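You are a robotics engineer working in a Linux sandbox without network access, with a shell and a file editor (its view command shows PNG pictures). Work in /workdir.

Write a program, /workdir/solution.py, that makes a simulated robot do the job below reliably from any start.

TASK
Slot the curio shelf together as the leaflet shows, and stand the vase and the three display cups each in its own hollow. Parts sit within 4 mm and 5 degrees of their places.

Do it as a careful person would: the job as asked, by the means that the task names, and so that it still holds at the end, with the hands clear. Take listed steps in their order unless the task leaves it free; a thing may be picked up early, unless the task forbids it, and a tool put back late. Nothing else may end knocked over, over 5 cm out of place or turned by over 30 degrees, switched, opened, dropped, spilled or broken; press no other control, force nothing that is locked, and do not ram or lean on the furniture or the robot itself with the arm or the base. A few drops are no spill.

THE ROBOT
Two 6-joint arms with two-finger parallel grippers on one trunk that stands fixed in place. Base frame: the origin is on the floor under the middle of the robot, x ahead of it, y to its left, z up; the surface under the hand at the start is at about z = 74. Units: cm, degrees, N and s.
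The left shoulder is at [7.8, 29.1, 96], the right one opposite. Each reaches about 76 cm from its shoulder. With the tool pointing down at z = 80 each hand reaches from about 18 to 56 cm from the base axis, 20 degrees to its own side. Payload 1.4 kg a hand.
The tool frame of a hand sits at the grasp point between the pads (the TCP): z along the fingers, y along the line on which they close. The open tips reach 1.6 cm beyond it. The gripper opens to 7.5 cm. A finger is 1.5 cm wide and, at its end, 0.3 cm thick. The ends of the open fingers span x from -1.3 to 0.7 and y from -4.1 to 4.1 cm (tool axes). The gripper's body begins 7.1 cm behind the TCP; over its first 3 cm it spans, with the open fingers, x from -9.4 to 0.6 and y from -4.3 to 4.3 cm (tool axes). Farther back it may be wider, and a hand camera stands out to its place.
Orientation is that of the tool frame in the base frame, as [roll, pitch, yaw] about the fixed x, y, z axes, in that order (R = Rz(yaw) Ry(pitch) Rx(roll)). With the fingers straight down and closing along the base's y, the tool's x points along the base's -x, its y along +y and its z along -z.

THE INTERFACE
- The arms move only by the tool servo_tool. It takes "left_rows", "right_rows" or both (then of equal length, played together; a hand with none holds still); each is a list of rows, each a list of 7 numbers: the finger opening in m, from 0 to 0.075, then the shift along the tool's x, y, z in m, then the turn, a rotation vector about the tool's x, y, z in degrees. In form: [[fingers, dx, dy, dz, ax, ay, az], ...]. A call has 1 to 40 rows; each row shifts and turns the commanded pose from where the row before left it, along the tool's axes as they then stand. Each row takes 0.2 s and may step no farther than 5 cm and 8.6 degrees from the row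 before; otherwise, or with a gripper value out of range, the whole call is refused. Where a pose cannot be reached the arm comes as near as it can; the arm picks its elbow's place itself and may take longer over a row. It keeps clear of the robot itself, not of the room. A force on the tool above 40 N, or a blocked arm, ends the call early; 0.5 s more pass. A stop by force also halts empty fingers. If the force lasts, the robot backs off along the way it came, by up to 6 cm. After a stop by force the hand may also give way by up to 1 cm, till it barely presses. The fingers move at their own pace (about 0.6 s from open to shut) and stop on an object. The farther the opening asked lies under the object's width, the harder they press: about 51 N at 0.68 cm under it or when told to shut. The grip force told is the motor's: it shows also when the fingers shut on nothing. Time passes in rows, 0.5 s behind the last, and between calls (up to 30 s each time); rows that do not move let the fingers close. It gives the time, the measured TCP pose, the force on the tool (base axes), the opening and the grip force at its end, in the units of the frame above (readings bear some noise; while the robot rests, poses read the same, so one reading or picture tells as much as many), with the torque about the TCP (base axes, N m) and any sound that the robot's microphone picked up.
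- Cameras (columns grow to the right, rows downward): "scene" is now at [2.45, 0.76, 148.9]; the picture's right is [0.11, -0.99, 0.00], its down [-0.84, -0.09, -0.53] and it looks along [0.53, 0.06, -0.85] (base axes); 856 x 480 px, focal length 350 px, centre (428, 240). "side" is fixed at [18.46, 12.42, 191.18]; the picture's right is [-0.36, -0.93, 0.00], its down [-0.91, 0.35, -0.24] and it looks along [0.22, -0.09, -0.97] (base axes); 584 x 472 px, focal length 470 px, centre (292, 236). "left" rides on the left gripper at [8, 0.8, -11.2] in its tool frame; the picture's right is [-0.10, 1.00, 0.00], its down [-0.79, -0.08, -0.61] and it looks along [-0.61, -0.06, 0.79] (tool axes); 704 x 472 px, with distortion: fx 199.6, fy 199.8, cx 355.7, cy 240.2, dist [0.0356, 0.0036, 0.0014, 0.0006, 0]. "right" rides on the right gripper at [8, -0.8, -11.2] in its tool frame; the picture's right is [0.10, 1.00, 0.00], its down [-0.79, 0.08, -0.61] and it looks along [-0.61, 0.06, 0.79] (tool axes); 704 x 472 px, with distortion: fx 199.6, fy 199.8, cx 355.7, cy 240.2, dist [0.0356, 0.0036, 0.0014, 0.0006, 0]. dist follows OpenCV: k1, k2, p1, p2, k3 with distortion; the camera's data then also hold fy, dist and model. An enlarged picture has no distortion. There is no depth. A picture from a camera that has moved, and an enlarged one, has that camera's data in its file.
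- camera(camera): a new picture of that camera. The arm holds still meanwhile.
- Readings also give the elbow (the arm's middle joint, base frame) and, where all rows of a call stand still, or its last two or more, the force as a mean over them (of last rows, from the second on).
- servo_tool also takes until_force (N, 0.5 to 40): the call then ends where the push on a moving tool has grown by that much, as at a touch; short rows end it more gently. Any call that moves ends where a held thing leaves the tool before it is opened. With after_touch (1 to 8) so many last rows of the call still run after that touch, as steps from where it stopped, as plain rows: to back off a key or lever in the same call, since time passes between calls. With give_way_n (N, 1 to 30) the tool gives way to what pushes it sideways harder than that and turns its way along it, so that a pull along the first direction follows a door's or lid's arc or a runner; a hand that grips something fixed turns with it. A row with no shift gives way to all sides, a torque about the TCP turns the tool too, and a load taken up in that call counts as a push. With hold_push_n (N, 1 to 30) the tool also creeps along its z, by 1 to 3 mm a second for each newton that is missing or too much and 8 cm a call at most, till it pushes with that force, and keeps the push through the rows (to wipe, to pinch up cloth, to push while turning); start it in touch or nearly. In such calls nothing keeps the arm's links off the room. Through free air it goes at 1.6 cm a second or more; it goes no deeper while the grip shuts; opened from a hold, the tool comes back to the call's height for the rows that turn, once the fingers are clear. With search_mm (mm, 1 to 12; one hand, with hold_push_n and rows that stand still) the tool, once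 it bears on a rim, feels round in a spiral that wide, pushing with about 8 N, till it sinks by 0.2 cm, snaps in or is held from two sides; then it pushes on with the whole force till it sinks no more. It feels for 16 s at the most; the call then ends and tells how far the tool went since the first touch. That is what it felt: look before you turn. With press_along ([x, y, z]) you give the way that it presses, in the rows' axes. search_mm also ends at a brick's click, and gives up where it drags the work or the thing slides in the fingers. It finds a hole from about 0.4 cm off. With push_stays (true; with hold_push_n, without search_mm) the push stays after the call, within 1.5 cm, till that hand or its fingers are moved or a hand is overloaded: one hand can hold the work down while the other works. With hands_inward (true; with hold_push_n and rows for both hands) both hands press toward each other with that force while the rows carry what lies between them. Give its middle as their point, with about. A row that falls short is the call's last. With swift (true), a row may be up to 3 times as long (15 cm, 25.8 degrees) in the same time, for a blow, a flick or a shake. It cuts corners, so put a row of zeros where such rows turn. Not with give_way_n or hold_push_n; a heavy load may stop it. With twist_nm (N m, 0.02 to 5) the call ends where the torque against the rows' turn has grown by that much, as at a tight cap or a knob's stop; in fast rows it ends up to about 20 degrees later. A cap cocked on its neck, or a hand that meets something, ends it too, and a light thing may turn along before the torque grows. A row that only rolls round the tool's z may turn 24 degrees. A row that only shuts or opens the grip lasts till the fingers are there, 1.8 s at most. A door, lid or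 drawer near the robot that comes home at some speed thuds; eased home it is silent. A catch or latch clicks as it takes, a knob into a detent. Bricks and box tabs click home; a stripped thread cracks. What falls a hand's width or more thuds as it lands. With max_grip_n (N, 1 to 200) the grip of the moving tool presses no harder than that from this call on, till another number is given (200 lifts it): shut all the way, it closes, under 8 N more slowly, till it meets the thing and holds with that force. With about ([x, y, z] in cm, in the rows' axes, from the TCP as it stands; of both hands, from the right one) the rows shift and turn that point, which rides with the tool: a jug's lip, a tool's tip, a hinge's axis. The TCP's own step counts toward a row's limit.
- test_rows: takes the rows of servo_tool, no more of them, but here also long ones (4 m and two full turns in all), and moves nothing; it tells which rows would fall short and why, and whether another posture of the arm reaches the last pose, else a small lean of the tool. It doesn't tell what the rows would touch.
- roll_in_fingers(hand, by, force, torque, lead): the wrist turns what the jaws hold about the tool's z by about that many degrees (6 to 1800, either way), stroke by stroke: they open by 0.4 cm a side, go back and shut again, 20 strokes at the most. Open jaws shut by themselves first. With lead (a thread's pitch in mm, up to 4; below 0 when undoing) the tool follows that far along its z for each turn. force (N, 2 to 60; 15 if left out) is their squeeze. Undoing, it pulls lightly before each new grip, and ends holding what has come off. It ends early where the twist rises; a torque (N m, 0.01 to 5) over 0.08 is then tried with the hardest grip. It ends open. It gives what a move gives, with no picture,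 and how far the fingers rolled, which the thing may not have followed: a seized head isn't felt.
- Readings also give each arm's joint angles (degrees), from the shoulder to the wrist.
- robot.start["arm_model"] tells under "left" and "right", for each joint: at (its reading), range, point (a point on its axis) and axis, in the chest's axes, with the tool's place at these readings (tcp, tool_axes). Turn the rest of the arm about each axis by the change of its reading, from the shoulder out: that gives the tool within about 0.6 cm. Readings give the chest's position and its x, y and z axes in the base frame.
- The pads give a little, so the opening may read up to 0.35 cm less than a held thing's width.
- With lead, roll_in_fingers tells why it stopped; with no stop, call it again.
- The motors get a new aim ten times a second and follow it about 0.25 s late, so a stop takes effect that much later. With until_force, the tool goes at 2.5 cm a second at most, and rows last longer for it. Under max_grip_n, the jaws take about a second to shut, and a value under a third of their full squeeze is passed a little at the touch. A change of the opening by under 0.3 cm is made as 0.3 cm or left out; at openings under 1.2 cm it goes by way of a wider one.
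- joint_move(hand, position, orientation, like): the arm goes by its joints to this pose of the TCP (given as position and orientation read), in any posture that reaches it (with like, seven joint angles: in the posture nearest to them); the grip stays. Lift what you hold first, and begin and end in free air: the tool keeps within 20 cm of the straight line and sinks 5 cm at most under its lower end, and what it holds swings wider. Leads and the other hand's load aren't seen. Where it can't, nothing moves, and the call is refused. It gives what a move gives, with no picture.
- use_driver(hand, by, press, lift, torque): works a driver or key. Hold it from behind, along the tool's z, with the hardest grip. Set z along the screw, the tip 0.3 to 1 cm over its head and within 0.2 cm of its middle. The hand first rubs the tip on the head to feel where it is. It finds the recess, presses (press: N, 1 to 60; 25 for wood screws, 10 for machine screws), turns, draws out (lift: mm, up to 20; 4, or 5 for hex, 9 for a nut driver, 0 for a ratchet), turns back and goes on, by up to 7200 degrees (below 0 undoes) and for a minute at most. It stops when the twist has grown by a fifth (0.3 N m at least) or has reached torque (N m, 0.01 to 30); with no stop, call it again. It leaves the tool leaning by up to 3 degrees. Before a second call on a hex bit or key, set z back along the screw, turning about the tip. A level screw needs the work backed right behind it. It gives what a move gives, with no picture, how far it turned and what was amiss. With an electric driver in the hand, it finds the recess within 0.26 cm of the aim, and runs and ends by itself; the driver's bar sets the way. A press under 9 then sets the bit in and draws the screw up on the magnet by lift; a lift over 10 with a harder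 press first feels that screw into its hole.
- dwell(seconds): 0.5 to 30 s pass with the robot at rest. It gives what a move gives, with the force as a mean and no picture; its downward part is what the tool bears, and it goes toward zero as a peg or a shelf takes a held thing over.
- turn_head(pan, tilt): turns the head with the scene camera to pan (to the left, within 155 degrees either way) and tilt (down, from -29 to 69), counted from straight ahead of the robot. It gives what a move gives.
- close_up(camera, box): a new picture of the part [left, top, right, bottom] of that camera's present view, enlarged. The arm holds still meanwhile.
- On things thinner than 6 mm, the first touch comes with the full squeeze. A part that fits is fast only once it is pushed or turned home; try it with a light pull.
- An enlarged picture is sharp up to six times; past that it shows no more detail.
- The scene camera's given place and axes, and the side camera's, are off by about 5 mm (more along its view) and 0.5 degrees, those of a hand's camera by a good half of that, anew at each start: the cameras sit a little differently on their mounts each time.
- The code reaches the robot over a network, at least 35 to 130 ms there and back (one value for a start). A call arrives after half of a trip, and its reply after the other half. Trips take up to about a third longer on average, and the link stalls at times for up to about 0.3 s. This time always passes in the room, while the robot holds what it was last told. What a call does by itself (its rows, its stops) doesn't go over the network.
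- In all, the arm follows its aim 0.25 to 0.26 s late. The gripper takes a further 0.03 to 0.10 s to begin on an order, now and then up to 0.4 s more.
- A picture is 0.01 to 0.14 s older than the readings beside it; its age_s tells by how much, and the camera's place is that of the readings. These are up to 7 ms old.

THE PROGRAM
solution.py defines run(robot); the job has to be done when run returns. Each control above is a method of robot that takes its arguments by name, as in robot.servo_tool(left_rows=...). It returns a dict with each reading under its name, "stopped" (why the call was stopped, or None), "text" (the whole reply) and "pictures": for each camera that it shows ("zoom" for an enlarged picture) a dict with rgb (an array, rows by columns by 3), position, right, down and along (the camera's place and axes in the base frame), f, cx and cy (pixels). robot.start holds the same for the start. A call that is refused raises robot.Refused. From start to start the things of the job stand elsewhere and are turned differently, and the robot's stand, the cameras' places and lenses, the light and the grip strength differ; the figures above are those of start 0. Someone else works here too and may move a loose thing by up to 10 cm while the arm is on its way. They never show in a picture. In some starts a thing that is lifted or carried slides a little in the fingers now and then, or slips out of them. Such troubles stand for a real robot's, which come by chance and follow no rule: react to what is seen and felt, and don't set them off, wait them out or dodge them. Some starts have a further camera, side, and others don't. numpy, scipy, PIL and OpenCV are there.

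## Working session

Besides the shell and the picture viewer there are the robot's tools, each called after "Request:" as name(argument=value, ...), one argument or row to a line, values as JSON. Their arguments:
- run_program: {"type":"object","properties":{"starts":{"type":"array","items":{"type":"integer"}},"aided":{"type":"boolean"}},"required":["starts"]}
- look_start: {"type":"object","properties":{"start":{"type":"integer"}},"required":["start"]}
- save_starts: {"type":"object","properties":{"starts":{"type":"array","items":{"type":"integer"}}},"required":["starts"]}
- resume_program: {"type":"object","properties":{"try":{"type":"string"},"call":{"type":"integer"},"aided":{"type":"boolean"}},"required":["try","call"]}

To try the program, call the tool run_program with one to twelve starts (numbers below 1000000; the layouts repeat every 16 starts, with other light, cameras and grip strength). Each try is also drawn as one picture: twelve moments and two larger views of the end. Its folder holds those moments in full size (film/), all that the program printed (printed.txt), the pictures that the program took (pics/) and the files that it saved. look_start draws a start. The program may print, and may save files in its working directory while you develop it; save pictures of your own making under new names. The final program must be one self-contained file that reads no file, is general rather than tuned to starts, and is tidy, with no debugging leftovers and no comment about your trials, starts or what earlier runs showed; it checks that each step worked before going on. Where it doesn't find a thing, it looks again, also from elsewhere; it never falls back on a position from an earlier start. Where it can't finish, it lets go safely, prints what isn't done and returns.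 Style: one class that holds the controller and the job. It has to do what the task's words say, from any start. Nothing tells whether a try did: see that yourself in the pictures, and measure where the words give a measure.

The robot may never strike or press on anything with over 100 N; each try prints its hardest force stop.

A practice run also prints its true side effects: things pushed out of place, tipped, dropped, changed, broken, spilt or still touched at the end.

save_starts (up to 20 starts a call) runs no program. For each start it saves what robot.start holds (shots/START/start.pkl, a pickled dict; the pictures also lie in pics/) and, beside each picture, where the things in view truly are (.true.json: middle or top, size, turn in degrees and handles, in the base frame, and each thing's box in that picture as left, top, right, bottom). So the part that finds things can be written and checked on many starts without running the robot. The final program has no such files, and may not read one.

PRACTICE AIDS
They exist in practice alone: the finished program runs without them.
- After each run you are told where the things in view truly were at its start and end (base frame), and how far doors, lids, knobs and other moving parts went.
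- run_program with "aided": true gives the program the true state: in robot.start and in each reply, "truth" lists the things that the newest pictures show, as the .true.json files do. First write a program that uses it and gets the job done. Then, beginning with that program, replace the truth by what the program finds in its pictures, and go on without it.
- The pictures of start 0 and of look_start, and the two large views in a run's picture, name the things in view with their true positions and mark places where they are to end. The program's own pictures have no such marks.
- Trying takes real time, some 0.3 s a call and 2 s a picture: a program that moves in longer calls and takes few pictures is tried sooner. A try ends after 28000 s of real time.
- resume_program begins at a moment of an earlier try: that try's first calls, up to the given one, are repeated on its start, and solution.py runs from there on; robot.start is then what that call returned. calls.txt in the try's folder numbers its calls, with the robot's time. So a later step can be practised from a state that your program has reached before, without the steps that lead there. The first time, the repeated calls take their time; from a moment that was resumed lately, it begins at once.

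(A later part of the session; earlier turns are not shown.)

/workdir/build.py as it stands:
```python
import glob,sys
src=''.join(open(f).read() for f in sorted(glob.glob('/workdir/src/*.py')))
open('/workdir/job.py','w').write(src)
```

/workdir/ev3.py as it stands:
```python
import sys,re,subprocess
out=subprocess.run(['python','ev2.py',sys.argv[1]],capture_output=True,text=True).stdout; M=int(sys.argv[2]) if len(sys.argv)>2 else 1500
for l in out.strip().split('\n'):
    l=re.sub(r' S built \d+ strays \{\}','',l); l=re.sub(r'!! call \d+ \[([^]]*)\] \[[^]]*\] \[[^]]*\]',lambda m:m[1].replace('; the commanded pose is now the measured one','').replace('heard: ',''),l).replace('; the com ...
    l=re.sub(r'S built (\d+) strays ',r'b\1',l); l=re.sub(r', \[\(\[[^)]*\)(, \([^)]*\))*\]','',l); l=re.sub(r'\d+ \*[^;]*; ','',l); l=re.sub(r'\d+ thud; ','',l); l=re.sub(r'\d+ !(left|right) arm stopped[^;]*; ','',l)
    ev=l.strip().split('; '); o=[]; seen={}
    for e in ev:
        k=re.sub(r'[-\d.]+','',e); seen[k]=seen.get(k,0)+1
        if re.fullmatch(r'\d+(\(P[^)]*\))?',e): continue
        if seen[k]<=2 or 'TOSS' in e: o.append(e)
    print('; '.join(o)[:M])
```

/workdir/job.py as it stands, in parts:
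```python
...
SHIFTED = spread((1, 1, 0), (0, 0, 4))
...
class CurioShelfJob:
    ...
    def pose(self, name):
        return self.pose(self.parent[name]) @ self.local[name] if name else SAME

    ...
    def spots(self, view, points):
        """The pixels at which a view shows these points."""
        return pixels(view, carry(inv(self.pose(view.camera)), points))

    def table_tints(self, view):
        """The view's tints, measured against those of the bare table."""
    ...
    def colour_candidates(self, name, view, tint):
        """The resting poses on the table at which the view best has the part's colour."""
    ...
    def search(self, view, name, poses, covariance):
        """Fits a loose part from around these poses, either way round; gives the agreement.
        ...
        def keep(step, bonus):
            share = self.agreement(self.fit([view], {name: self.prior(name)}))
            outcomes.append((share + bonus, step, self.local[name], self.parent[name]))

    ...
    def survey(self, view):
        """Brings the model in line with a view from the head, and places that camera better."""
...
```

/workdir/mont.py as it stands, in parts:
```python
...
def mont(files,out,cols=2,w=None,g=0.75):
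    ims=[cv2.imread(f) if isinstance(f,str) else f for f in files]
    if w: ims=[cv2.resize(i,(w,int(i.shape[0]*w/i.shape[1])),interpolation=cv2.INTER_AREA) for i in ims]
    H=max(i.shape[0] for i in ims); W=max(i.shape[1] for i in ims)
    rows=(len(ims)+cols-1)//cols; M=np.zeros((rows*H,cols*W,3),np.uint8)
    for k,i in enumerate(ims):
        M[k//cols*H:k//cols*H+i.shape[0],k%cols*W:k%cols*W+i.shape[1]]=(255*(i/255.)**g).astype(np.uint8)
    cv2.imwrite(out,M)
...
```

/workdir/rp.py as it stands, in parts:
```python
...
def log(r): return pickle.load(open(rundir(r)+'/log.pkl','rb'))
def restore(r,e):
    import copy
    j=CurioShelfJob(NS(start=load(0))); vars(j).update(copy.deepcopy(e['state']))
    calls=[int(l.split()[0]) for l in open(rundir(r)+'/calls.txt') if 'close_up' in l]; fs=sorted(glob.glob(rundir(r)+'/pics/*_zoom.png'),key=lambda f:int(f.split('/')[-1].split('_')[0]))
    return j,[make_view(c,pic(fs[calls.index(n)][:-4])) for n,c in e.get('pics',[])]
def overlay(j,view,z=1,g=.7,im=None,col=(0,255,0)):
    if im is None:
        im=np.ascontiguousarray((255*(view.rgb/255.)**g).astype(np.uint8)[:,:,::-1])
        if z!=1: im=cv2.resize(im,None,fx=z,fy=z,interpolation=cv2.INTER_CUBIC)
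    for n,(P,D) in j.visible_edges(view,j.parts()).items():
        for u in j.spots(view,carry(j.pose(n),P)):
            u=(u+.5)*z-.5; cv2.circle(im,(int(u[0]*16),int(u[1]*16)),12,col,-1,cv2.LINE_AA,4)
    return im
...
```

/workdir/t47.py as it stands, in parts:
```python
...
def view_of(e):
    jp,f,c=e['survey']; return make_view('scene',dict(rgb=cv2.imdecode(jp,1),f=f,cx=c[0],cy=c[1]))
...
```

Request:
run_program(
  starts=[160,161,162,163,164,165,166,167,168,169,171,172],
  aided=true,
)

```text
start 160: the program ran to its end; ended at 1984 s after 772 calls; force stops 0; side effects: none; picture: runs/037_start160/film.png
truly, at the start (base frame, cm): shelf plinth middle [55.1, 16.6, 75.3], turned -93.0 degrees; short upright middle [44.3, -11.9, 79.0], turned -84.0 degrees; short upright middle [44.9, -17.8, 79.0], turned -84.0 degrees; short upright middle [45.5, -23.8, 79.0], turned -84.0 degrees; short upright middle [53.9, -10.9, 79.0], turned -84.0 degrees; short upright middle [54.5, -16.9, 79.0], turned -84.0 degrees; tall upright middle [55.1, -22.8, 82.6], turned -84.0 degrees; medium shelf board middle [31.5, 29.3, 74.6], turned -85.0 degrees; display cup middle [50.7, 42.1, 75.5], turned 132.0 degrees; long shelf board middle [41.9, 14.9, 74.6], turned -97.0 degrees; display cup middle [66.2, 53.4, 75.5], turned 97.0 degrees; short shelf board middle [32.9, -7.0, 74.6], turned -66.0 degrees; display cup middle [40.0, 46.5, 75.5], turned 42.0 degrees; bud vase middle [64.1, 42.1, 78.8], turned 5.0 degrees; notched bearer middle [46.5, -47.2, 75.0], turned 0.0 degrees; drip pan middle [46.5, -36.5, 75.1], turned 0.0 degrees
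truly, at the end (base frame, cm): shelf plinth middle [55.1, 16.6, 75.3], turned -93.0 degrees; short upright middle [55.7, 30.0, 79.6], turned -93.0 degrees; short upright middle [55.3, 22.0, 86.8], turned -92.0 degrees; short upright middle [45.5, -23.8, 79.0], turned -83.0 degrees; short upright middle [55.1, 16.0, 79.6], turned -93.0 degrees; short upright middle [54.3, -16.8, 79.0], turned -83.0 degrees; tall upright middle [54.4, 3.1, 83.2], turned -93.0 degrees; medium shelf board middle [55.4, 23.0, 83.2], turned -92.0 degrees; display cup middle [55.6, 26.3, 85.0], turned 101.0 degrees; long shelf board middle [54.9, 12.5, 90.4], turned -93.0 degrees; display cup middle [66.2, 53.4, 75.5], turned 97.0 degrees; short shelf board middle [32.9, -7.0, 74.6], turned -66.0 degrees; display cup middle [40.0, 46.5, 75.5], turned 42.0 degrees; bud vase middle [54.9, 9.7, 81.0], turned 73.0 degrees
[766 1972s]   placed real 2866s robot 1946s
[772 1984s] SURVEY 1s missing [] built 8 strays {} off {}
Not in place: yellow cup, short upright, short upright, short board, red cup
[772 1984s] END real 2876s

start 161: the program ran to its end; ended at 1063 s after 497 calls; force stops 0; side effects: cs vase was dropped, not set down; cs mid was dropped, not set down; cs low was dropped, not set down; picture: runs/037_start161/film.png
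truly, at the start (base frame, cm): shelf plinth middle [56.6, 3.7, 75.3], turned -99.0 degrees; short upright middle [35.7, -18.7, 79.0], turned -91.0 degrees; short upright middle [35.6, -24.7, 79.0], turned -91.0 degrees; short upright middle [35.6, -30.7, 79.0], turned -91.0 degrees; short upright middle [45.3, -18.8, 79.0], turned -91.0 degrees; short upright middle [45.2, -24.8, 79.0], turned -91.0 degrees; tall upright middle [45.2, -30.8, 82.6], turned -91.0 degrees; medium shelf board middle [31.1, 14.6, 74.6], turned -93.0 degrees; display cup middle [31.3, 37.8, 75.5], turned 71.0 degrees; long shelf board middle [40.7, 6.9, 74.6], turned -92.0 degrees; display cup middle [41.1, 35.1, 75.5], turned 78.0 degrees; short shelf board middle [32.5, -6.6, 74.6], turned -89.0 degrees; display cup middle [59.4, 34.4, 75.5], turned -121.0 degrees; bud vase middle [49.6, 30.0, 78.8], turned 106.0 degrees; slotted block middle [40.4, -24.8, 75.0], turned -91.0 degrees; drip pan middle [46.5, -46.5, 75.1], turned 0.0 degrees
truly, at the end (base frame, cm): shelf plinth middle [56.6, 3.7, 75.3], turned -99.0 degrees; short upright middle [35.7, -18.7, 79.0], turned -91.0 degrees; short upright middle [35.6, -24.7, 79.0], turned -91.0 degrees; short upright middle [57.4, 9.1, 86.8], turned -100.0 degrees; short upright middle [58.7, 17.0, 79.6], turned -99.0 degrees; short upright middle [56.5, 3.2, 79.6], turned -99.0 degrees; tall upright middle [54.4, -9.6, 83.2], turned -99.0 degrees; medium shelf board middle [57.6, 10.1, 83.2], turned -99.0 degrees; display cup middle [58.2, 13.4, 85.0], turned -20.0 degrees; long shelf board middle [55.9, -0.2, 90.4], turned -99.0 degrees; display cup middle [31.5, 7.9, 75.5], turned -21.0 degrees; short shelf board middle [32.5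, -6.6, 74.6], turned -89.0 degrees; display cup middle [59.4, 34.4, 75.5], turned -121.0 degrees; bud vase middle [55.4, -3.2, 81.0], turned 1.0 degrees
[491 1052s]   placed real 1677s robot 1254s
[497 1063s] SURVEY 0s missing [] built 8 strays {} off {}
Not in place: yellow cup, short upright, short upright, short board, red cup
[497 1063s] END real 1688s

start 162: the program ran to its end; ended at 788 s after 371 calls; force stops 0; side effects: none; picture: runs/037_start162/film.png
truly, at the start (base frame, cm): shelf plinth middle [56.1, 6.8, 75.3], turned -81.0 degrees; short upright middle [41.9, -15.8, 79.0], turned -91.0 degrees; short upright middle [41.8, -21.8, 79.0], turned -91.0 degrees; short upright middle [41.6, -27.8, 79.0], turned -91.0 degrees; short upright middle [51.5, -16.0, 79.0], turned -91.0 degrees; short upright middle [51.4, -22.0, 79.0], turned -91.0 degrees; tall upright middle [51.2, -28.0, 82.6], turned -91.0 degrees; medium shelf board middle [29.2, 16.7, 74.6], turned -89.0 degrees; display cup middle [36.3, 38.1, 75.5], turned -69.0 degrees; long shelf board middle [41.6, 12.4, 74.6], turned -85.0 degrees; display cup middle [69.0, 32.7, 75.5], turned 167.0 degrees; short shelf board middle [31.2, -10.5, 74.6], turned -102.0 degrees; display cup middle [65.3, 43.3, 75.5], turned -31.0 degrees; bud vase middle [46.7, 33.2, 78.8], turned 48.0 degrees; drip pan middle [46.5, -41.5, 75.1], turned 0.0 degrees; notched bearer middle [46.5, -52.2, 75.0], turned 0.0 degrees
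truly, at the end (base frame, cm): shelf plinth middle [56.1, 6.8, 75.3], turned -81.0 degrees; short upright middle [54.1, 20.2, 79.6], turned -81.0 degrees; short upright middle [55.2, 12.3, 86.8], turned -81.0 degrees; short upright middle [41.6, -27.8, 79.0], turned -91.0 degrees; short upright middle [56.1, 6.4, 79.6], turned -82.0 degrees; short upright middle [51.4, -22.0, 79.0], turned -91.0 degrees; tall upright middle [58.2, -6.5, 83.2], turned -81.0 degrees; medium shelf board middle [55.1, 13.3, 83.2], turned -81.0 degrees; display cup middle [54.6, 16.5, 85.0], turned -169.0 degrees; long shelf board middle [56.7, 2.9, 90.4], turned -81.0 degrees; display cup middle [69.0, 32.7, 75.5], turned 167.0 degrees; short shelf board middle [31.2, -10.5, 74.6], turned -102.0 degrees; display cup middle [65.3, 43.3, 75.5], turned -31.0 degrees; bud vase middle [57.1, 0.0, 81.0], turned -29.0 degrees
Setback: test drop.
[371 787s] SURVEY 12s missing [] built 8 strays {} off {}
Not in place: yellow cup, short upright, short upright, short board, red cup
[371 787s] END real 1315s

start 163: the program ran to its end; ended at 960 s after 432 calls; force stops 0; side effects: none; picture: runs/037_start163/film.png
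truly, at the start (base frame, cm): shelf plinth middle [52.2, 2.6, 75.3], turned -88.0 degrees; short upright middle [41.3, -19.8, 79.0], turned -100.0 degrees; short upright middle [40.3, -25.7, 79.0], turned -100.0 degrees; short upright middle [39.3, -31.6, 79.0], turned -100.0 degrees; short upright middle [50.8, -21.4, 79.0], turned -100.0 degrees; short upright middle [49.8, -27.3, 79.0], turned -100.0 degrees; tall upright middle [48.8, -33.2, 82.6], turned -100.0 degrees; medium shelf board middle [25.7, 19.0, 74.6], turned -98.0 degrees; display cup middle [53.7, 26.5, 75.5], turned -76.0 degrees; long shelf board middle [36.3, 5.8, 74.6], turned -100.0 degrees; display cup middle [50.9, 42.6, 75.5], turned 112.0 degrees; short shelf board middle [24.9, -7.8, 74.6], turned -96.0 degrees; display cup middle [30.4, 34.4, 75.5], turned 47.0 degrees; bud vase middle [70.8, 38.8, 78.8], turned 83.0 degrees; drip pan middle [41.5, -46.5, 75.1], turned 0.0 degrees; notched bearer middle [41.5, -57.2, 75.0], turned 0.0 degrees
truly, at the end (base frame, cm): shelf plinth middle [52.2, 2.6, 75.3], turned -88.0 degrees; short upright middle [51.7, 16.1, 79.6], turned -88.0 degrees; short upright middle [40.3, -25.7, 79.0], turned -100.0 degrees; short upright middle [39.3, -31.6, 79.0], turned -100.0 degrees; short upright middle [52.2, 2.1, 79.6], turned -88.0 degrees; short upright middle [51.9, 8.1, 86.8], turned -88.0 degrees; tall upright middle [52.7, -10.8, 83.2], turned -88.0 degrees; medium shelf board middle [51.9, 9.1, 83.2], turned -88.0 degrees; display cup middle [51.8, 12.4, 85.0], turned -140.0 degrees; long shelf board middle [52.3, -1.4, 90.4], turned -88.0 degrees; display cup middle [50.5, 42.9, 75.5], turned 101.0 degrees; short shelf board middle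 [24.9, -7.8, 74.6], turned -96.0 degrees; display cup middle [30.4, 34.4, 75.5], turned 47.0 degrees; bud vase middle [52.6, -4.3, 81.0], turned -69.0 degrees
[426 947s]   placed real 1576s robot 1183s
[432 959s] SURVEY 1s missing [] built 8 strays {} off {}
Not in place: yellow cup, short upright, short upright, short board, red cup
[432 959s] END real 1588s

start 164: the program ran to its end; ended at 882 s after 419 calls; force stops 0; side effects: none; picture: runs/037_start164/film.png
truly, at the start (base frame, cm): shelf plinth middle [60.1, 18.4, 75.3], turned 92.0 degrees; short upright middle [43.8, -10.4, 79.0], turned -83.0 degrees; short upright middle [44.5, -16.4, 79.0], turned -83.0 degrees; short upright middle [45.1, -22.3, 79.0], turned -83.0 degrees; short upright middle [53.3, -9.3, 79.0], turned -83.0 degrees; short upright middle [54.0, -15.3, 79.0], turned -83.0 degrees; tall upright middle [54.7, -21.3, 82.6], turned -83.0 degrees; medium shelf board middle [38.5, 28.9, 74.6], turned -91.0 degrees; display cup middle [35.3, 46.6, 75.5], turned 167.0 degrees; long shelf board middle [48.0, 20.8, 74.6], turned -97.0 degrees; display cup middle [53.2, 51.9, 75.5], turned 99.0 degrees; short shelf board middle [42.3, 1.6, 74.6], turned 166.0 degrees; display cup middle [51.5, 43.9, 75.5], turned 75.0 degrees; bud vase middle [81.2, 45.4, 78.8], turned 18.0 degrees; notched bearer middle [51.5, -47.2, 75.0], turned 0.0 degrees; drip pan middle [51.5, -36.5, 75.1], turned 0.0 degrees
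truly, at the end (base frame, cm): shelf plinth middle [60.1, 18.4, 75.3], turned 92.0 degrees; short upright middle [60.7, 4.9, 79.6], turned -87.0 degrees; short upright middle [60.3, 12.9, 86.8], turned -87.0 degrees; short upright middle [45.0, -22.1, 79.0], turned -84.0 degrees; short upright middle [60.1, 18.9, 79.6], turned -88.0 degrees; short upright middle [53.9, -15.1, 79.0], turned -84.0 degrees; tall upright middle [59.5, 31.9, 83.2], turned -88.0 degrees; medium shelf board middle [60.3, 11.9, 83.2], turned 92.0 degrees; display cup middle [60.5, 8.7, 85.0], turned 129.0 degrees; long shelf board middle [59.9, 22.5, 90.4], turned 92.0 degrees; display cup middle [53.2, 51.9, 75.5], turned 99.0 degrees; short shelf board middle [42.3, 1.6, 74.6], turned 166.0 degrees; display cup middle [51.5, 43.9, 75.5], turned 76.0 degrees; bud vase middle [81.2, 45.4, 78.8], turned 18.0 degrees
Setback: the vase is out of reach.
[419 877s] SURVEY 2s missing [] built 7 strays {} off {'vase': [1.9, 0.9, -2.3]}
Not in place: vase, yellow cup, short upright, short upright, short board, red cup
[419 877s] END real 1532s

start 165: the program ran to its end; ended at 997 s after 449 calls; force stops 0; side effects: none; picture: runs/037_start165/film.png
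truly, at the start (base frame, cm): shelf plinth middle [56.0, 5.5, 75.3], turned -72.0 degrees; short upright middle [44.0, -17.4, 79.0], turned -107.0 degrees; short upright middle [42.3, -23.2, 79.0], turned -107.0 degrees; short upright middle [40.5, -28.9, 79.0], turned -107.0 degrees; short upright middle [53.2, -20.2, 79.0], turned -107.0 degrees; short upright middle [51.5, -25.9, 79.0], turned -107.0 degrees; tall upright middle [49.7, -31.7, 82.6], turned -107.0 degrees; medium shelf board middle [37.0, 27.0, 74.6], turned 106.0 degrees; display cup middle [63.6, 29.2, 75.5], turned -159.0 degrees; long shelf board middle [40.9, 3.5, 74.6], turned -89.0 degrees; display cup middle [49.0, 29.9, 75.5], turned 29.0 degrees; short shelf board middle [32.1, -2.3, 74.6], turned -91.0 degrees; display cup middle [55.6, 41.0, 75.5], turned -172.0 degrees; bud vase middle [33.5, 41.7, 78.8], turned 50.0 degrees; drip pan middle [46.5, -46.5, 75.1], turned 0.0 degrees; notched bearer middle [46.5, -57.2, 75.0], turned 0.0 degrees
truly, at the end (base frame, cm): shelf plinth middle [56.0, 5.5, 75.3], turned -71.0 degrees; short upright middle [51.7, 18.3, 79.6], turned -71.0 degrees; short upright middle [54.2, 10.7, 86.8], turned -71.0 degrees; short upright middle [40.4, -28.8, 79.0], turned -107.0 degrees; short upright middle [56.1, 5.0, 79.6], turned -71.0 degrees; short upright middle [51.4, -25.9, 79.0], turned -107.0 degrees; tall upright middle [60.3, -7.3, 83.2], turned -71.0 degrees; medium shelf board middle [53.9, 11.7, 83.2], turned -71.0 degrees; display cup middle [52.9, 14.7, 85.0], turned -164.0 degrees; long shelf board middle [57.2, 1.7, 90.4], turned -71.0 degrees; display cup middle [49.0, 29.9, 75.5], turned 29.0 degrees; short shelf board middle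 [32.1, -2.3, 74.6], turned -91.0 degrees; display cup middle [55.6, 41.0, 75.5], turned -172.0 degrees; bud vase middle [58.2, -1.0, 81.0], turned 61.0 degrees
[443 985s]   placed real 1657s robot 1186s
[449 996s] SURVEY 1s missing [] built 8 strays {} off {}
Not in place: yellow cup, short upright, short upright, short board, red cup
[449 996s] END real 1669s

start 166: the program ran to its end; ended at 999 s after 459 calls; force stops 0; side effects: none; picture: runs/037_start166/film.png
truly, at the start (base frame, cm): shelf plinth middle [56.4, 7.8, 75.3], turned -82.0 degrees; short upright middle [44.9, -17.8, 79.0], turned -85.0 degrees; short upright middle [45.4, -23.8, 79.0], turned -85.0 degrees; short upright middle [46.0, -29.8, 79.0], turned -85.0 degrees; short upright middle [54.4, -16.9, 79.0], turned -85.0 degrees; short upright middle [55.0, -22.9, 79.0], turned -85.0 degrees; tall upright middle [55.5, -28.9, 82.6], turned -85.0 degrees; medium shelf board middle [30.0, 24.4, 74.6], turned -86.0 degrees; display cup middle [39.2, 29.3, 75.5], turned 60.0 degrees; long shelf board middle [42.1, 4.8, 74.6], turned -87.0 degrees; display cup middle [43.6, 45.2, 75.5], turned -166.0 degrees; short shelf board middle [30.8, -1.2, 74.6], turned -99.0 degrees; display cup middle [64.6, 38.1, 75.5], turned 144.0 degrees; bud vase middle [72.2, 31.1, 78.8], turned 90.0 degrees; notched bearer middle [46.5, -52.2, 75.0], turned 0.0 degrees; drip pan middle [46.5, -41.5, 75.1], turned 0.0 degrees
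truly, at the end (base frame, cm): shelf plinth middle [56.4, 7.8, 75.3], turned -82.0 degrees; short upright middle [54.6, 21.2, 79.6], turned -82.0 degrees; short upright middle [55.7, 13.2, 86.8], turned -82.0 degrees; short upright middle [45.7, -29.5, 79.0], turned -86.0 degrees; short upright middle [56.5, 7.3, 79.6], turned -82.0 degrees; short upright middle [54.8, -22.8, 79.0], turned -86.0 degrees; tall upright middle [58.4, -5.6, 83.2], turned -82.0 degrees; medium shelf board middle [55.5, 14.2, 83.2], turned -82.0 degrees; display cup middle [55.1, 17.4, 85.0], turned -20.0 degrees; long shelf board middle [57.0, 3.8, 90.4], turned -82.0 degrees; display cup middle [43.6, 45.2, 75.5], turned -166.0 degrees; short shelf board middle [30.8, -1.2, 74.6], turned -99.0 degrees; display cup middle [64.6, 38.1, 75.5], turned 144.0 degrees; bud vase middle [62.9, 20.5, 77.0], turned 96.0 degrees
Setback: test drop.
[459 998s] SURVEY 8s missing ['vase'] built 7 strays {} off {}
Not in place: vase, yellow cup, short upright, short upright, short board, red cup
[459 998s] END real 1573s

start 167: the program ran to its end; ended at 783 s after 372 calls; force stops 0; side effects: none; picture: runs/037_start167/film.png
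truly, at the start (base frame, cm): shelf plinth middle [56.7, -2.1, 75.3], turned -77.0 degrees; short upright middle [43.5, -26.5, 79.0], turned -98.0 degrees; short upright middle [42.7, -32.4, 79.0], turned -98.0 degrees; short upright middle [41.9, -38.3, 79.0], turned -98.0 degrees; short upright middle [53.0, -27.7, 79.0], turned -98.0 degrees; short upright middle [52.2, -33.7, 79.0], turned -98.0 degrees; tall upright middle [51.4, -39.6, 82.6], turned -98.0 degrees; medium shelf board middle [30.8, 9.2, 74.6], turned -93.0 degrees; display cup middle [38.8, 23.6, 75.5], turned -150.0 degrees; long shelf board middle [40.0, 3.7, 74.6], turned -87.0 degrees; display cup middle [32.8, 33.2, 75.5], turned -109.0 degrees; short shelf board middle [29.0, -13.8, 74.6], turned 91.0 degrees; display cup middle [61.1, 27.8, 75.5], turned 41.0 degrees; bud vase middle [48.0, 24.6, 78.8], turned 24.0 degrees; slotted block middle [47.5, -33.0, 75.0], turned -98.0 degrees; drip pan middle [46.5, -51.5, 75.1], turned 0.0 degrees
truly, at the end (base frame, cm): shelf plinth middle [56.7, -2.1, 75.3], turned -77.0 degrees; short upright middle [53.6, 11.0, 79.6], turned -77.0 degrees; short upright middle [42.7, -32.4, 79.0], turned -98.0 degrees; short upright middle [41.9, -38.3, 79.0], turned -98.0 degrees; short upright middle [56.9, -2.6, 79.6], turned -77.0 degrees; short upright middle [55.4, 3.3, 86.8], turned -77.0 degrees; tall upright middle [59.9, -15.3, 83.2], turned -77.0 degrees; medium shelf board middle [55.2, 4.2, 83.2], turned -77.0 degrees; display cup middle [54.5, 7.5, 85.0], turned 155.0 degrees; long shelf board middle [57.6, -6.0, 90.4], turned -76.0 degrees; display cup middle [32.8, 33.2, 75.5], turned -109.0 degrees; short shelf board middle [29.0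, -13.8, 74.6], turned 91.0 degrees; display cup middle [61.1, 27.8, 75.5], turned 41.0 degrees; bud vase middle [58.3, -8.9, 81.0], turned 132.0 degrees
Setback: test drop.
[372 783s] SURVEY 6s missing [] built 8 strays {} off {}
Not in place: yellow cup, short upright, short upright, short board, red cup
[372 783s] END real 1346s

start 168: the program ran to its end; ended at 1410 s after 638 calls; force stops 0; side effects: none; picture: runs/037_start168/film.png
truly, at the start (base frame, cm): shelf plinth middle [55.1, 14.4, 75.3], turned -99.0 degrees; short upright middle [34.8, -11.9, 79.0], turned -76.0 degrees; short upright middle [36.3, -17.7, 79.0], turned -76.0 degrees; short upright middle [37.8, -23.5, 79.0], turned -76.0 degrees; short upright middle [44.1, -9.5, 79.0], turned -76.0 degrees; short upright middle [45.6, -15.3, 79.0], turned -76.0 degrees; tall upright middle [47.1, -21.1, 82.6], turned -76.0 degrees; medium shelf board middle [32.0, 27.6, 74.6], turned 83.0 degrees; display cup middle [33.7, 51.8, 75.5], turned 29.0 degrees; long shelf board middle [41.3, 21.6, 74.6], turned -92.0 degrees; display cup middle [57.1, 41.8, 75.5], turned 175.0 degrees; short shelf board middle [33.0, 9.0, 74.6], turned -92.0 degrees; display cup middle [60.6, 54.3, 75.5], turned 47.0 degrees; bud vase middle [41.9, 51.0, 78.8], turned -19.0 degrees; notched bearer middle [46.5, -47.2, 75.0], turned 0.0 degrees; drip pan middle [46.5, -36.5, 75.1], turned 0.0 degrees
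truly, at the end (base frame, cm): shelf plinth middle [55.0, 14.4, 75.3], turned -100.0 degrees; short upright middle [54.9, 13.9, 79.6], turned -98.0 degrees; short upright middle [36.4, -18.1, 79.0], turned -76.0 degrees; short upright middle [55.8, 19.9, 86.8], turned -100.0 degrees; short upright middle [57.2, 27.7, 79.6], turned -100.0 degrees; short upright middle [45.7, -15.8, 79.0], turned -76.0 degrees; tall upright middle [52.7, 1.1, 83.2], turned -100.0 degrees; medium shelf board middle [56.0, 20.9, 83.2], turned -100.0 degrees; display cup middle [56.6, 24.2, 85.0], turned -66.0 degrees; long shelf board middle [54.3, 10.5, 90.4], turned -99.0 degrees; display cup middle [57.1, 41.8, 75.5], turned 175.0 degrees; short shelf board middle [30.1, 9.8, 74.6], turned -105.0 degrees; display cup middle [60.6, 54.3, 75.5], turned 47.0 degrees; bud vase middle [60.0, 11.6, 79.0], turned -64.0 degrees
Setback: the vase is out of reach.
[638 1404s] SURVEY 1s missing [] built 7 strays {'vase': ([60.8, 12.2, 77.9], 0.06, [([60.0, 11.6, 79.0], 89)])} off {'vase': [0.8, 0.1, -1.1]}
Not in place: vase, yellow cup, short upright, short upright, short board, red cup
[638 1404s] END real 2318s

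start 169: the program ran to its end; ended at 1040 s after 465 calls; force stops 0; side effects: none; picture: runs/037_start169/film.png
truly, at the start (base frame, cm): shelf plinth middle [62.6, 2.3, 75.3], turned -87.0 degrees; short upright middle [38.5, -26.4, 79.0], turned -93.0 degrees; short upright middle [38.1, -32.4, 79.0], turned -93.0 degrees; short upright middle [37.8, -38.4, 79.0], turned -93.0 degrees; short upright middle [48.0, -26.9, 79.0], turned -93.0 degrees; short upright middle [47.7, -32.9, 79.0], turned -93.0 degrees; tall upright middle [47.4, -38.9, 82.6], turned -93.0 degrees; medium shelf board middle [39.6, 10.1, 74.6], turned -90.0 degrees; display cup middle [61.1, 29.0, 75.5], turned -64.0 degrees; long shelf board middle [49.5, -2.4, 74.6], turned -78.0 degrees; display cup middle [69.0, 23.7, 75.5], turned 85.0 degrees; short shelf board middle [37.2, -12.1, 74.6], turned -79.0 degrees; display cup middle [72.2, 32.2, 75.5], turned 121.0 degrees; bud vase middle [45.6, 31.3, 78.8], turned -1.0 degrees; slotted block middle [42.9, -32.7, 75.0], turned -93.0 degrees; drip pan middle [51.5, -51.5, 75.1], turned 0.0 degrees
truly, at the end (base frame, cm): shelf plinth middle [62.6, 2.3, 75.3], turned -87.0 degrees; short upright middle [61.9, 15.8, 79.6], turned -87.0 degrees; short upright middle [62.3, 7.8, 86.8], turned -87.0 degrees; short upright middle [37.8, -38.4, 79.0], turned -93.0 degrees; short upright middle [62.6, 1.8, 79.6], turned -87.0 degrees; short upright middle [47.7, -32.9, 79.0], turned -93.0 degrees; tall upright middle [63.3, -11.1, 83.2], turned -88.0 degrees; medium shelf board middle [62.2, 8.8, 83.2], turned -87.0 degrees; display cup middle [62.2, 12.1, 85.0], turned -112.0 degrees; long shelf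 board middle [62.8, -1.6, 90.4], turned -87.0 degrees; display cup middle [69.0, 23.7, 75.5], turned 85.0 degrees; short shelf board middle [37.2, -12.1, 74.6], turned -79.0 degrees; display cup middle [72.2, 32.2, 75.5], turned 121.0 degrees; bud vase middle [62.9, -4.6, 81.0], turned -73.0 degrees
[459 1027s]   placed real 1700s robot 1265s
[465 1039s] SURVEY 2s missing [] built 8 strays {} off {}
Not in place: yellow cup, short upright, short upright, short board, red cup
[465 1039s] END real 1713s

start 171: the program ran to its end; ended at 1022 s after 474 calls; force stops 0; side effects: none; picture: runs/037_start171/film.png
truly, at the start (base frame, cm): shelf plinth middle [53.0, 14.0, 75.3], turned -90.0 degrees; short upright middle [53.1, -11.1, 79.0], turned -94.0 degrees; short upright middle [52.6, -17.1, 79.0], turned -94.0 degrees; short upright middle [52.2, -23.1, 79.0], turned -94.0 degrees; short upright middle [62.7, -11.9, 79.0], turned -94.0 degrees; short upright middle [62.2, -17.8, 79.0], turned -94.0 degrees; tall upright middle [61.8, -23.8, 82.6], turned -94.0 degrees; medium shelf board middle [33.0, 17.1, 74.6], turned -101.0 degrees; display cup middle [42.2, 24.3, 75.5], turned -83.0 degrees; long shelf board middle [64.0, 12.0, 74.6], turned 90.0 degrees; display cup middle [35.7, 51.8, 75.5], turned -35.0 degrees; short shelf board middle [32.8, -5.3, 74.6], turned -76.0 degrees; display cup middle [48.4, 39.4, 75.5], turned 125.0 degrees; bud vase middle [62.4, 43.3, 78.8], turned 124.0 degrees; notched bearer middle [46.5, -47.2, 75.0], turned 0.0 degrees; notched bearer middle [46.5, -51.5, 75.0], turned 0.0 degrees
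truly, at the end (base frame, cm): shelf plinth middle [53.0, 14.0, 75.3], turned -90.0 degrees; short upright middle [53.0, 27.5, 79.6], turned -90.0 degrees; short upright middle [53.0, 13.5, 79.6], turned -90.0 degrees; short upright middle [52.2, -23.1, 79.0], turned -94.0 degrees; short upright middle [53.0, 19.5, 86.8], turned -90.0 degrees; short upright middle [62.2, -17.8, 79.0], turned -95.0 degrees; tall upright middle [53.0, 0.5, 83.2], turned -90.0 degrees; medium shelf board middle [53.0, 20.5, 83.2], turned -90.0 degrees; display cup middle [52.9, 23.7, 85.0], turned -94.0 degrees; long shelf board middle [53.0, 10.0, 90.4], turned -90.0 degrees; display cup middle [35.7, 51.8, 75.5], turned -35.0 degrees; short shelf board middle [32.8, -5.3, 74.6], turned -76.0 degrees; display cup middle [48.4, 39.4, 75.5], turned 125.0 degrees; bud vase middle [66.1, 13.4, 76.5], turned -122.0 degrees
Setback: the vase is out of reach.
[474 1016s] SURVEY 1s missing [] built 7 strays {'vase': ([62.6, 4.0, 76.5], 0.02, [])} off {'vase': [-3.1, -8.3, -0.0]}
Not in place: vase, yellow cup, short upright, short upright, short board, red cup
[474 1016s] END real 1690s

start 172: the program ran to its end; ended at 1207 s after 573 calls; force stops 0; side effects: none; picture: runs/037_start172/film.png
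truly, at the start (base frame, cm): shelf plinth middle [49.4, 7.3, 75.3], turned 93.0 degrees; short upright middle [39.8, -17.5, 79.0], turned -74.0 degrees; short upright middle [41.4, -23.3, 79.0], turned -74.0 degrees; short upright middle [43.1, -29.0, 79.0], turned -74.0 degrees; short upright middle [49.1, -14.9, 79.0], turned -74.0 degrees; short upright middle [50.7, -20.7, 79.0], turned -74.0 degrees; tall upright middle [52.3, -26.5, 82.6], turned -74.0 degrees; medium shelf board middle [22.3, 10.0, 74.6], turned -106.0 degrees; display cup middle [42.0, 29.8, 75.5], turned -32.0 degrees; long shelf board middle [36.0, 3.5, 74.6], turned -91.0 degrees; display cup middle [29.8, 41.4, 75.5], turned -80.0 degrees; short shelf board middle [20.1, -9.2, 74.6], turned -103.0 degrees; display cup middle [48.2, 44.0, 75.5], turned -143.0 degrees; bud vase middle [51.3, 34.1, 78.8], turned 152.0 degrees; drip pan middle [36.5, -46.5, 75.1], turned 0.0 degrees; notched bearer middle [36.5, -57.2, 75.0], turned 0.0 degrees
truly, at the end (base frame, cm): shelf plinth middle [49.4, 7.3, 75.3], turned 93.0 degrees; short upright middle [39.8, -17.5, 79.0], turned -74.0 degrees; short upright middle [49.8, 1.8, 86.8], turned -86.0 degrees; short upright middle [49.4, 7.8, 79.6], turned -87.0 degrees; short upright middle [50.2, -6.2, 79.6], turned -87.0 degrees; short upright middle [50.7, -20.7, 79.0], turned -74.0 degrees; tall upright middle [48.6, 20.8, 83.2], turned -87.0 degrees; medium shelf board middle [49.9, 0.8, 83.2], turned 93.0 degrees; display cup middle [50.2, -2.5, 85.0], turned -49.0 degrees; long shelf board middle [49.2, 11.3, 90.4], turned 94.0 degrees; display cup middle [29.8, 41.4, 75.5], turned -80.0 degrees; short shelf board middle [20.1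, -9.2, 74.6], turned -103.0 degrees; display cup middle [48.2, 44.0, 75.5], turned -143.0 degrees; bud vase middle [48.9, 14.2, 81.0], turned 172.0 degrees
[567 1195s]   placed real 1810s robot 1370s
[573 1207s] SURVEY 1s missing [] built 8 strays {} off {}
Not in place: yellow cup, short upright, short upright, short board, red cup
[573 1207s] END real 1820s
```

```bash
cd /workdir; python ev3.py 037 1100; grep -n "SURVEY\|vase" runs/037_start164/log.txt | cut -c1-200 | head -50
```

```text
== 160 8; 142(TL medium board) *medium shelf board at [33.9 36.8 74.6] -87.0 was [31.5 29.3 74.6]; 167(PR medium board) thud; 168 TOSS medium board [50.5 6.66 97.3 ] row 2; 175 S missing [medium board] built 3 strays {}; 175 !medium board is nowhere to be seen.; 195 S missing [medium board] built 3 strays {}; 195 !medium board is nowhere to be seen.; 300(HANDOVER medium board) stopped in row 5 (left hand): the held thing left the tool; 308 TURNED OVER medium board [scene] [-1 -1 1.] up -0.90; 308 b3{medium board: ([46.0, 3.7, 75.9], -0.9)}; 318(PL vase) TOSS vase [61.8 34.39 92.32] row 4; 325 b3{medium board: ([46.0, 3.7, 75.9], -0.9), vase: ([72.2, 42.7, 76.6], 0.03)}; 334(TL vase) PLACE left vase on None; 347 !vase or its place isnt where it should be.; 354 b3{medium board: ([46.0, 3.7, 76.0], -0.9)}; 365(TL vase) PLACE left vase on None; 420(PL vase) b4{medium board: ([45.9, 3.7, 76.2], -0.89)}; 570(HANDOVER long board) stopped in row 6 (left hand): the held thing left the tool; 578 b7{long board: ([41.5, 10.8, 74.6], 1.0)}; 606(PR long board) TOSS long board [52.38 10.37 99.61] r
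== 161 8; 160(PR medium board) TOSS medium board [49.36 6.9 91.65] row 2; 167 TURNED OVER medium board [scene] [-1 -1 1.] up -0.99; 167 b3{medium board: ([42.9, 5.1, 76.6], -0.99)}; 270(PL vase) thud; 271 TOSS vase [49.18 16.63 86.92] row 4; 278 b5{vase: ([46.5, 35.2, 76.5], 0.0)}; 287(TL yellow cup) PLACE left yellow cup on None; 308 b5{vase: ([46.3, 35.2, 76.7], 0.01)}; 432(PR long board) TOSS long board [51.19 5.66 104.87] row 7; 439 TURNED OVER long board [scene] [1 -1 -1.] up -1.00; 439 b7{long board: ([44.9, 5.9, 74.6], -1.0)}; 497 Not in place: yellow cup, short upright, short upright, short board, red cup
== 162 8; 155(PL medium board) TOSS medium board [55 12.61 84.11] row 5; 210(PL vase) TOSS vase [43.51 17.95 85.83] row 7; 217 b5{vase: ([31.3, 30.8, 76.6], -0.0)}; 361(PL long board) TOSS long board [56.25 2.37 91.18] row 5; 371 Not in place: yellow cup, short upright, short upright, short board, red cup
== 163 8; 138(PL medium board) TOSS medium board [44.77 13.53 87.69] row 6; 145 b3{medium board: ([38.0, 16.8, 74.8], 1.0)} off {medium board: [0.3, 0.2, -1.0]}; 185(TL blue cup) *display cup at [50.7 36 75.5] -71.0 was [50.9 42.6 75.5]; 187 !blue cup isnt where it was.; 239(PL vase) TOSS vase [56.28 36.45 88.56] row 5; 246 b5{vase: ([52.9, 33.7, 76.5], 0.01)}; 369(PL long board) TOSS long board [48.11 -9.3 99.54] row 7; 376 TURNED OVER long board [scene] [1 -1 -1.] up -1.00; 376 b7{long board: ([42.7, -14.1, 74.6], -1.0)} off {long board: [1.0, -0.6, -2.3]}; 432 Not in place: yellow cup, short upright, short upright, short board, red cup
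== 164 8 off {vase: [1.9, 0.9, -2.3]}; 54(PL u5) off {vase: [1.9, 0.9, -2.3]}; 92(PL u4) off {vase: [1.8, 0.9, -2.3]}; 149(PL tall upR) off {vase: [1.8, 0.9, -2.3]}; 161(HANDOVER medium board) TOSS medium board [40.92 21.23 91.4 ] row 4; 168 b3{medium board: ([40.3, 26.5, 74.6], 1.0)} off {vase: [1.9, 0.9, -2.3]}; 226(PR medium board) off {vase: [1.9, 0.9, -2.3]}; 228(TL blue cup) *display cup at [41.3 41.8 75.5] 158.0 was [35.3 46.6 75.5]; 230 !blue cup isnt where it was.; 237 off {vase: [1.9, 0.9, -2.3]}; 249(PL blue cup) TOSS blue cup [48.69 46.29 94.52] row 3; 256 b4{blue cup: ([47.2, 52.5, 75.5], 1.0)} off {vase: [1.9, 0.9, -2.3]}; 290(PL blue cup) off {vase: [1.9, 0.9, -2.3]}; 290 !vase is out of reach.; 294 off {vase: [1.9, 0.9, -2.3]}; 294 !vase is out of reach.; 415(PR long board) off {vase: [1.9, 0.9, -2.3]}; 419 Not in place: vase, yellow cup, short upright, short upright, short board, red cup
== 165 8; 231(PL vase) TOSS vase [32.88 31.9 89.14] row 3; 238 b5{vase: ([43.4, 34.5, 76.6], 0.01)}; 247(TL vase) PLACE left vase on None; 282(TL vase) PLACE left vase on None; 384(HANDOVER long board) TOSS long board [39.96 3.71 86.37] row 4; 391 b7{long board: ([41.7, 1.8, 74.6], 1.0)}; 449 Not in place: yellow cup, short upright, short upright, short board, red cup
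== 166 8; 217(PL vase) TOSS vase [63.71 11.25 92.85] row 5; 224 S missing [vase] built 5 strays {}; 224 !vase is nowhere to be seen.; 244 S missing [vase] built 5 strays {}; 244 !vase is nowhere to be seen.; 383(PL u3) S missing [vase] built 6 strays {}; 449(PL long board) TOSS long board [56.16 3.05 91.21] row 5; 459 Not in place: vase, yellow cup, short upright, short upright, short board, red cup
== 167 8; 159(PL medium board) TOSS medium board [55.58 4.31 83.89] row 5; 214(PL vase) TOSS vase [44.57 12.62 86.76] row 5; 221 b5{vase: ([31.4, 27.4, 76.6], -0.0)}; 362(PL long board) TOSS long board [57.9 -5.61 90.5 ] row 7; 372 Not in place: yellow cup, short upright, short upright, short board, red cup
== 168 8; 14(TL u4) *tall at [47.1 -21.9 82.6] -78.0 was [47.1 -21.1 82.6]; 160(PR medium board) *tall at [54.1 1.4 83.6] -99.0 was [52.9 1.1 83.2]; 161 TOSS medium board [50.88 6.35 96.24] row 2; 168 TURNED OVER medium board [scene] [1 -1 -1.] up -1.00; 168 b2{medium board: ([41.9, 5.3, 74.6], -1.0), tall: ([54.2, 1.9, 83.5], 0.99)} off {medium board: [0.3, 0.3, -1.6]}; 216(PL tall upR) b3{medium board: ([42.1, 5.2, 74.7], -1.0)} off {medium board: [0.8, 0.1, -1.4]}; 225(TL medium board) *short shelf board at [30.1 9.8 74.6] -105.0 was [30.8 9.6 74.6]; 318(PL vase) thud; 319 TOSS vase [42.74 36.64 88.09] row 5; 326 b5{vase: ([32.0, 41.5, 76.6], -0.0)}; 335(TL vase) PLACE left vase on None; 363(TL vase) *bud vase at [38.9 -1.3 76.4] -53.0 was [38.4 -0.8 76.5]; 385(PL vase) NOT IN; 426(PL vase) !vase doesnt sit right.; 436 b5{vase: ([53.5, 7.9, 81.3], 0.99)}; 551(PR long board) *bud vase at [60.2 11.6 79 ] -54.0 was [54.3 7.4 81.4]; 552 TOSS long board [50.11 7.94 97.2 ] row 5; 559 b6{long board: ([53.5, 7.2, 77.3], -1.0), vase: ([61.3, 12.2, 77.7], 0.05)} off {vase: [1.1,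 0.2, -1.3]}
== 169 8; 155(HANDOVER medium board) TOSS medium board [41.94 4.23 83.79] row 2; 162 b3{medium board: ([39.9, 8.6, 74.6], 1.0)}; 261(PL vase) TOSS vase [51.85 2.92 86.33] row 7; 268 b5{vase: ([42.9, 11.1, 76.5], 0.01)}; 280(TL vase) PLACE left vase on None; 397(HANDOVER long board) TOSS long board [49.12 -5.13 88.44] row 2; 404 b7{long board: ([49.6, -3.0, 74.6], 1.0)}; 465 Not in place: yellow cup, short upright, short upright, short board, red cup
== 171 8; 145(TL long board) PLACE left long board on None; 186(PL medium board) TOSS medium board [53.05 19.39 83.76] row 6; 233(TL vase) *bud vase at [65.7 51.8 78.8] 125.0 was [62.4 43.3 78.8]; 235 !vase isnt where it was.; 252(PL vase) TOSS vase [65.7 41.61 89.25] row 2; 259 b5{vase: ([56.5, 48.6, 76.5], 0.02)}; 377(PR long board) *bud vase at [60.7 4.9 78.9] 76.0 was [53 7 81.]; 378 TOSS long board [48.22 7.47 99.17] row 7; 385 TURNED OVER long board [scene] [1 -1 -1.] up -0.96; 385 b6{long board: ([48.2, 8.7, 78.8], -0.96), vase: ([62.6, 3.9, 76.5], 0.0)} off {vase: [2.3, 0.1, -2.4]}; 385 !vase is out of reach.; 389 b6{long board: ([48.3, 8.7, 78.6], -0.95), vase: ([62.6, 3.9, 76.5], 0.01)} off {vase: [2.3, 0.1, -2.4]}; 389 !vase is out of reach.; 408(TL long board) *bud vase at [66.3 13.7 76.5] -123.0 was [60.7 4.9 78.9]; 441(PR long board) *uat [53 20.1 87.6] -90.0 was [53 19.5 87.6]; 454 press 6 RIM; 470 b7{vase: ([62.6, 4.0, 76.5], 0.02, [])} off {vase: [-3.1, -8.3, 0.0]}; 474 b7{vase: ([62.6, 4.0, 76.5], 0.02, [])} off {vase: [-3.1, -8.3, -0.0]}; 474 Not in place: vase, ye
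== 172 8; 134(TR medium board) PLACE right medium board on None; 165(PL medium board) thud; 166 TOSS medium board [40.11 -16.54 89.13] row 4; 173 b3{medium board: ([29.6, -24.9, 74.6], 1.0)}; 176(TL medium board) *medium shelf board at [26.6 -28.8 74.6] 106.0 was [30.1 -25.6 74.6]; 233(PL blue cup) thud; 234 TOSS blue cup [41.96 29.43 100.91] row 5; 241 b4{blue cup: ([45.3, 29.9, 75.4], 1.0)}; 286(PL vase) TOSS vase [40.84 25.72 85.12] row 3; 293 b5{vase: ([41.3, 26.3, 76.5], 0.01)}; 401(PR long board) TOSS long board [46.63 4.09 98.86] row 7; 408 S missing [long board] built 7 strays {}; 421(TR long board) !long board isnt where it was.; 428 TURNED OVER long board [scene] [1 -1 -1.] up -0.96; 428 b7{long board: ([41.7, -0.7, 75.5], -0.96)}; 436(TL long board) *long shelf board at [42.4 -0.7 76.2] 91.0 was [41.8 -0.3 75.9]; 438 !left hand has no hold of the long board.; 446 b7{long board: ([40.9, -0.2, 74.6], -1.0)}; 474(TR long board) PLACE right long board on None; 509(TR long board) PLACE right long board on None; 573 Not in place: yellow cup, short upright, short upright, short b
1:[8 10s] SURVEY 27s missing [] built 0 strays {} off {'vase': [1.9, 0.9, -2.3]}
27:[54 110s] SURVEY 2s missing [] built 1 strays {} off {'vase': [1.9, 0.9, -2.3]}
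49:[92 189s] SURVEY 2s missing [] built 2 strays {} off {'vase': [1.8, 0.9, -2.3]}
79:[149 320s] SURVEY 2s missing [] built 3 strays {} off {'vase': [1.8, 0.9, -2.3]}
90:[168 360s] SURVEY 3s missing [] built 3 strays {'medium board': ([40.3, 26.5, 74.6], 1.0, [([39.6, 25.9, 74.6], 0)])} off {'vase': [1.9, 0.9, -2.3]}
122:[226 486s] SURVEY 3s missing [] built 4 strays {} off {'vase': [1.9, 0.9, -2.3]}
128:[237 511s] SURVEY 6s missing [] built 4 strays {} off {'vase': [1.9, 0.9, -2.3]}
140:[256 552s] SURVEY 5s missing [] built 4 strays {'blue cup': ([47.2, 52.5, 75.5], 1.0, [([46.4, 51.9, 75.5], 0)])} off {'vase': [1.9, 0.9, -2.3]}
159:[290 626s] SURVEY 3s missing [] built 5 strays {} off {'vase': [1.9, 0.9, -2.3]}
160:Setback: the vase is out of reach.
161:[294 626s] SURVEY 3s missing [] built 5 strays {} off {'vase': [1.9, 0.9, -2.3]}
162:Setback: the vase is out of reach.
163:[298 626s] SURVEY 2s missing [] built 5 strays {} off {'vase': [1.9, 0.9, -2.3]}
164:Setback: the vase is out of reach.
165:[302 626s] SURVEY 5s missing [] built 5 strays {} off {'vase': [1.9, 0.9, -2.3]}
166:Setback: the vase is out of reach.
167:[306 626s] SURVEY 7s missing [] built 5 strays {} off {'vase': [1.9, 0.9, -2.3]}
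168:Setback: the vase is out of reach.
169:[310 626s] SURVEY 3s missing [] built 5 strays {} off {'vase': [1.8, 0.9, -2.3]}
170:Setback: the vase is out of reach.
171:[314 626s] SURVEY 7s missing [] built 5 strays {} off {'vase': [1.8, 0.8, -2.3]}
172:Setback: the vase is out of reach.
173:[318 626s] SURVEY 4s missing [] built 5 strays {} off {'vase': [1.8, 0.9, -2.3]}
195:[356 743s] SURVEY 2s missing [] built 6 strays {} off {'vase': [1.8, 0.9, -2.3]}
196:Setback: the vase is out of reach.
197:[360 743s] SURVEY 3s missing [] built 6 strays {} off {'vase': [1.8, 0.9, -2.3]}
227:[415 877s] SURVEY 1s missing [] built 7 strays {} off {'vase': [1.9, 0.9, -2.3]}
228:Setback: the vase is out of reach.
229:[419 877s] SURVEY 2s missing [] built 7 strays {} off {'vase': [1.9, 0.9, -2.3]}
230:Not in place: vase, yellow cup, short upright, short upright, short board, red cup
```

```bash
cd /workdir; cat t47.py | head -20; cat > t53.py <<'E'
from rp import *
from t47 import view_of
ims=[]
for a in sys.argv[1:]:
    r,n=a.split(':'); e=[e for e in log(r) if 'survey' in e and e['n']==int(n)][0]; j,_=restore(r,e); v=view_of(e); j.survey(v)
    tint=j.table_tints(v); P=j.colour_candidates('vase',v,tint); keep=j.local['vase']; print('found',keep[:3,3],keep[2,2])
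    for p in P:
        s=j.search(v,'vase',[p],SHIFTED); print('%.2f'%s,j.local['vase'][:3,3],'%.2f'%j.local['vase'][2,2])
        im=overlay(j,v,z=3); c=(j.spots(v,j.pose('vase')[:3,3][None])[0]*3).astype(int); ims.append(im[max(c[1]-170,0):c[1]+170,max(c[0]-170,0):c[0]+170])
mont(ims,'/workdir/v/a.png',cols=4,g=1)
E
python t53.py 037_start164:8
```

```text
"""replay first surveys: any flips? cup margins"""
from rp import *
import time
def view_of(e):
    jp,f,c=e['survey']; return make_view('scene',dict(rgb=cv2.imdecode(jp,1),f=f,cx=c[0],cy=c[1]))
if __name__=='__main__':
  for r in sys.argv[1:]:
    e=[e for e in log(r) if 'survey' in e][0]; j,_=restore(r,e); v=view_of(e); t=time.time(); j.survey(v); out=''
    for n in BOARDS+VESSELS:
        if n not in j.local: out+=' MISSING '+n
        elif j.pose(n)[2,2]<.9: out+=' FLIPPED '+n
    dt=time.time()-t
    for n in VESSELS[:3]:
        if n in j.local:
            p=j.local[n]; a=j.search(v,n,[p],SHIFTED); b=j.search(v,n,[p@FLIP],SHIFTED); j.local[n]=p; out+=' %.2f/%.2f'%(a,b)
    print(r,'%.0fs'%dt,out,flush=True)Traceback (most recent call last):
  File "/workdir/t53.py", line 6, in <module>
    tint=j.table_tints(v); P=j.colour_candidates('vase',v,tint); keep=j.local['vase']; print('found',keep[:3,3],keep[2,2])
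                                                                      ~~~~~~~^^^^^^^^
KeyError: 'vase'
```

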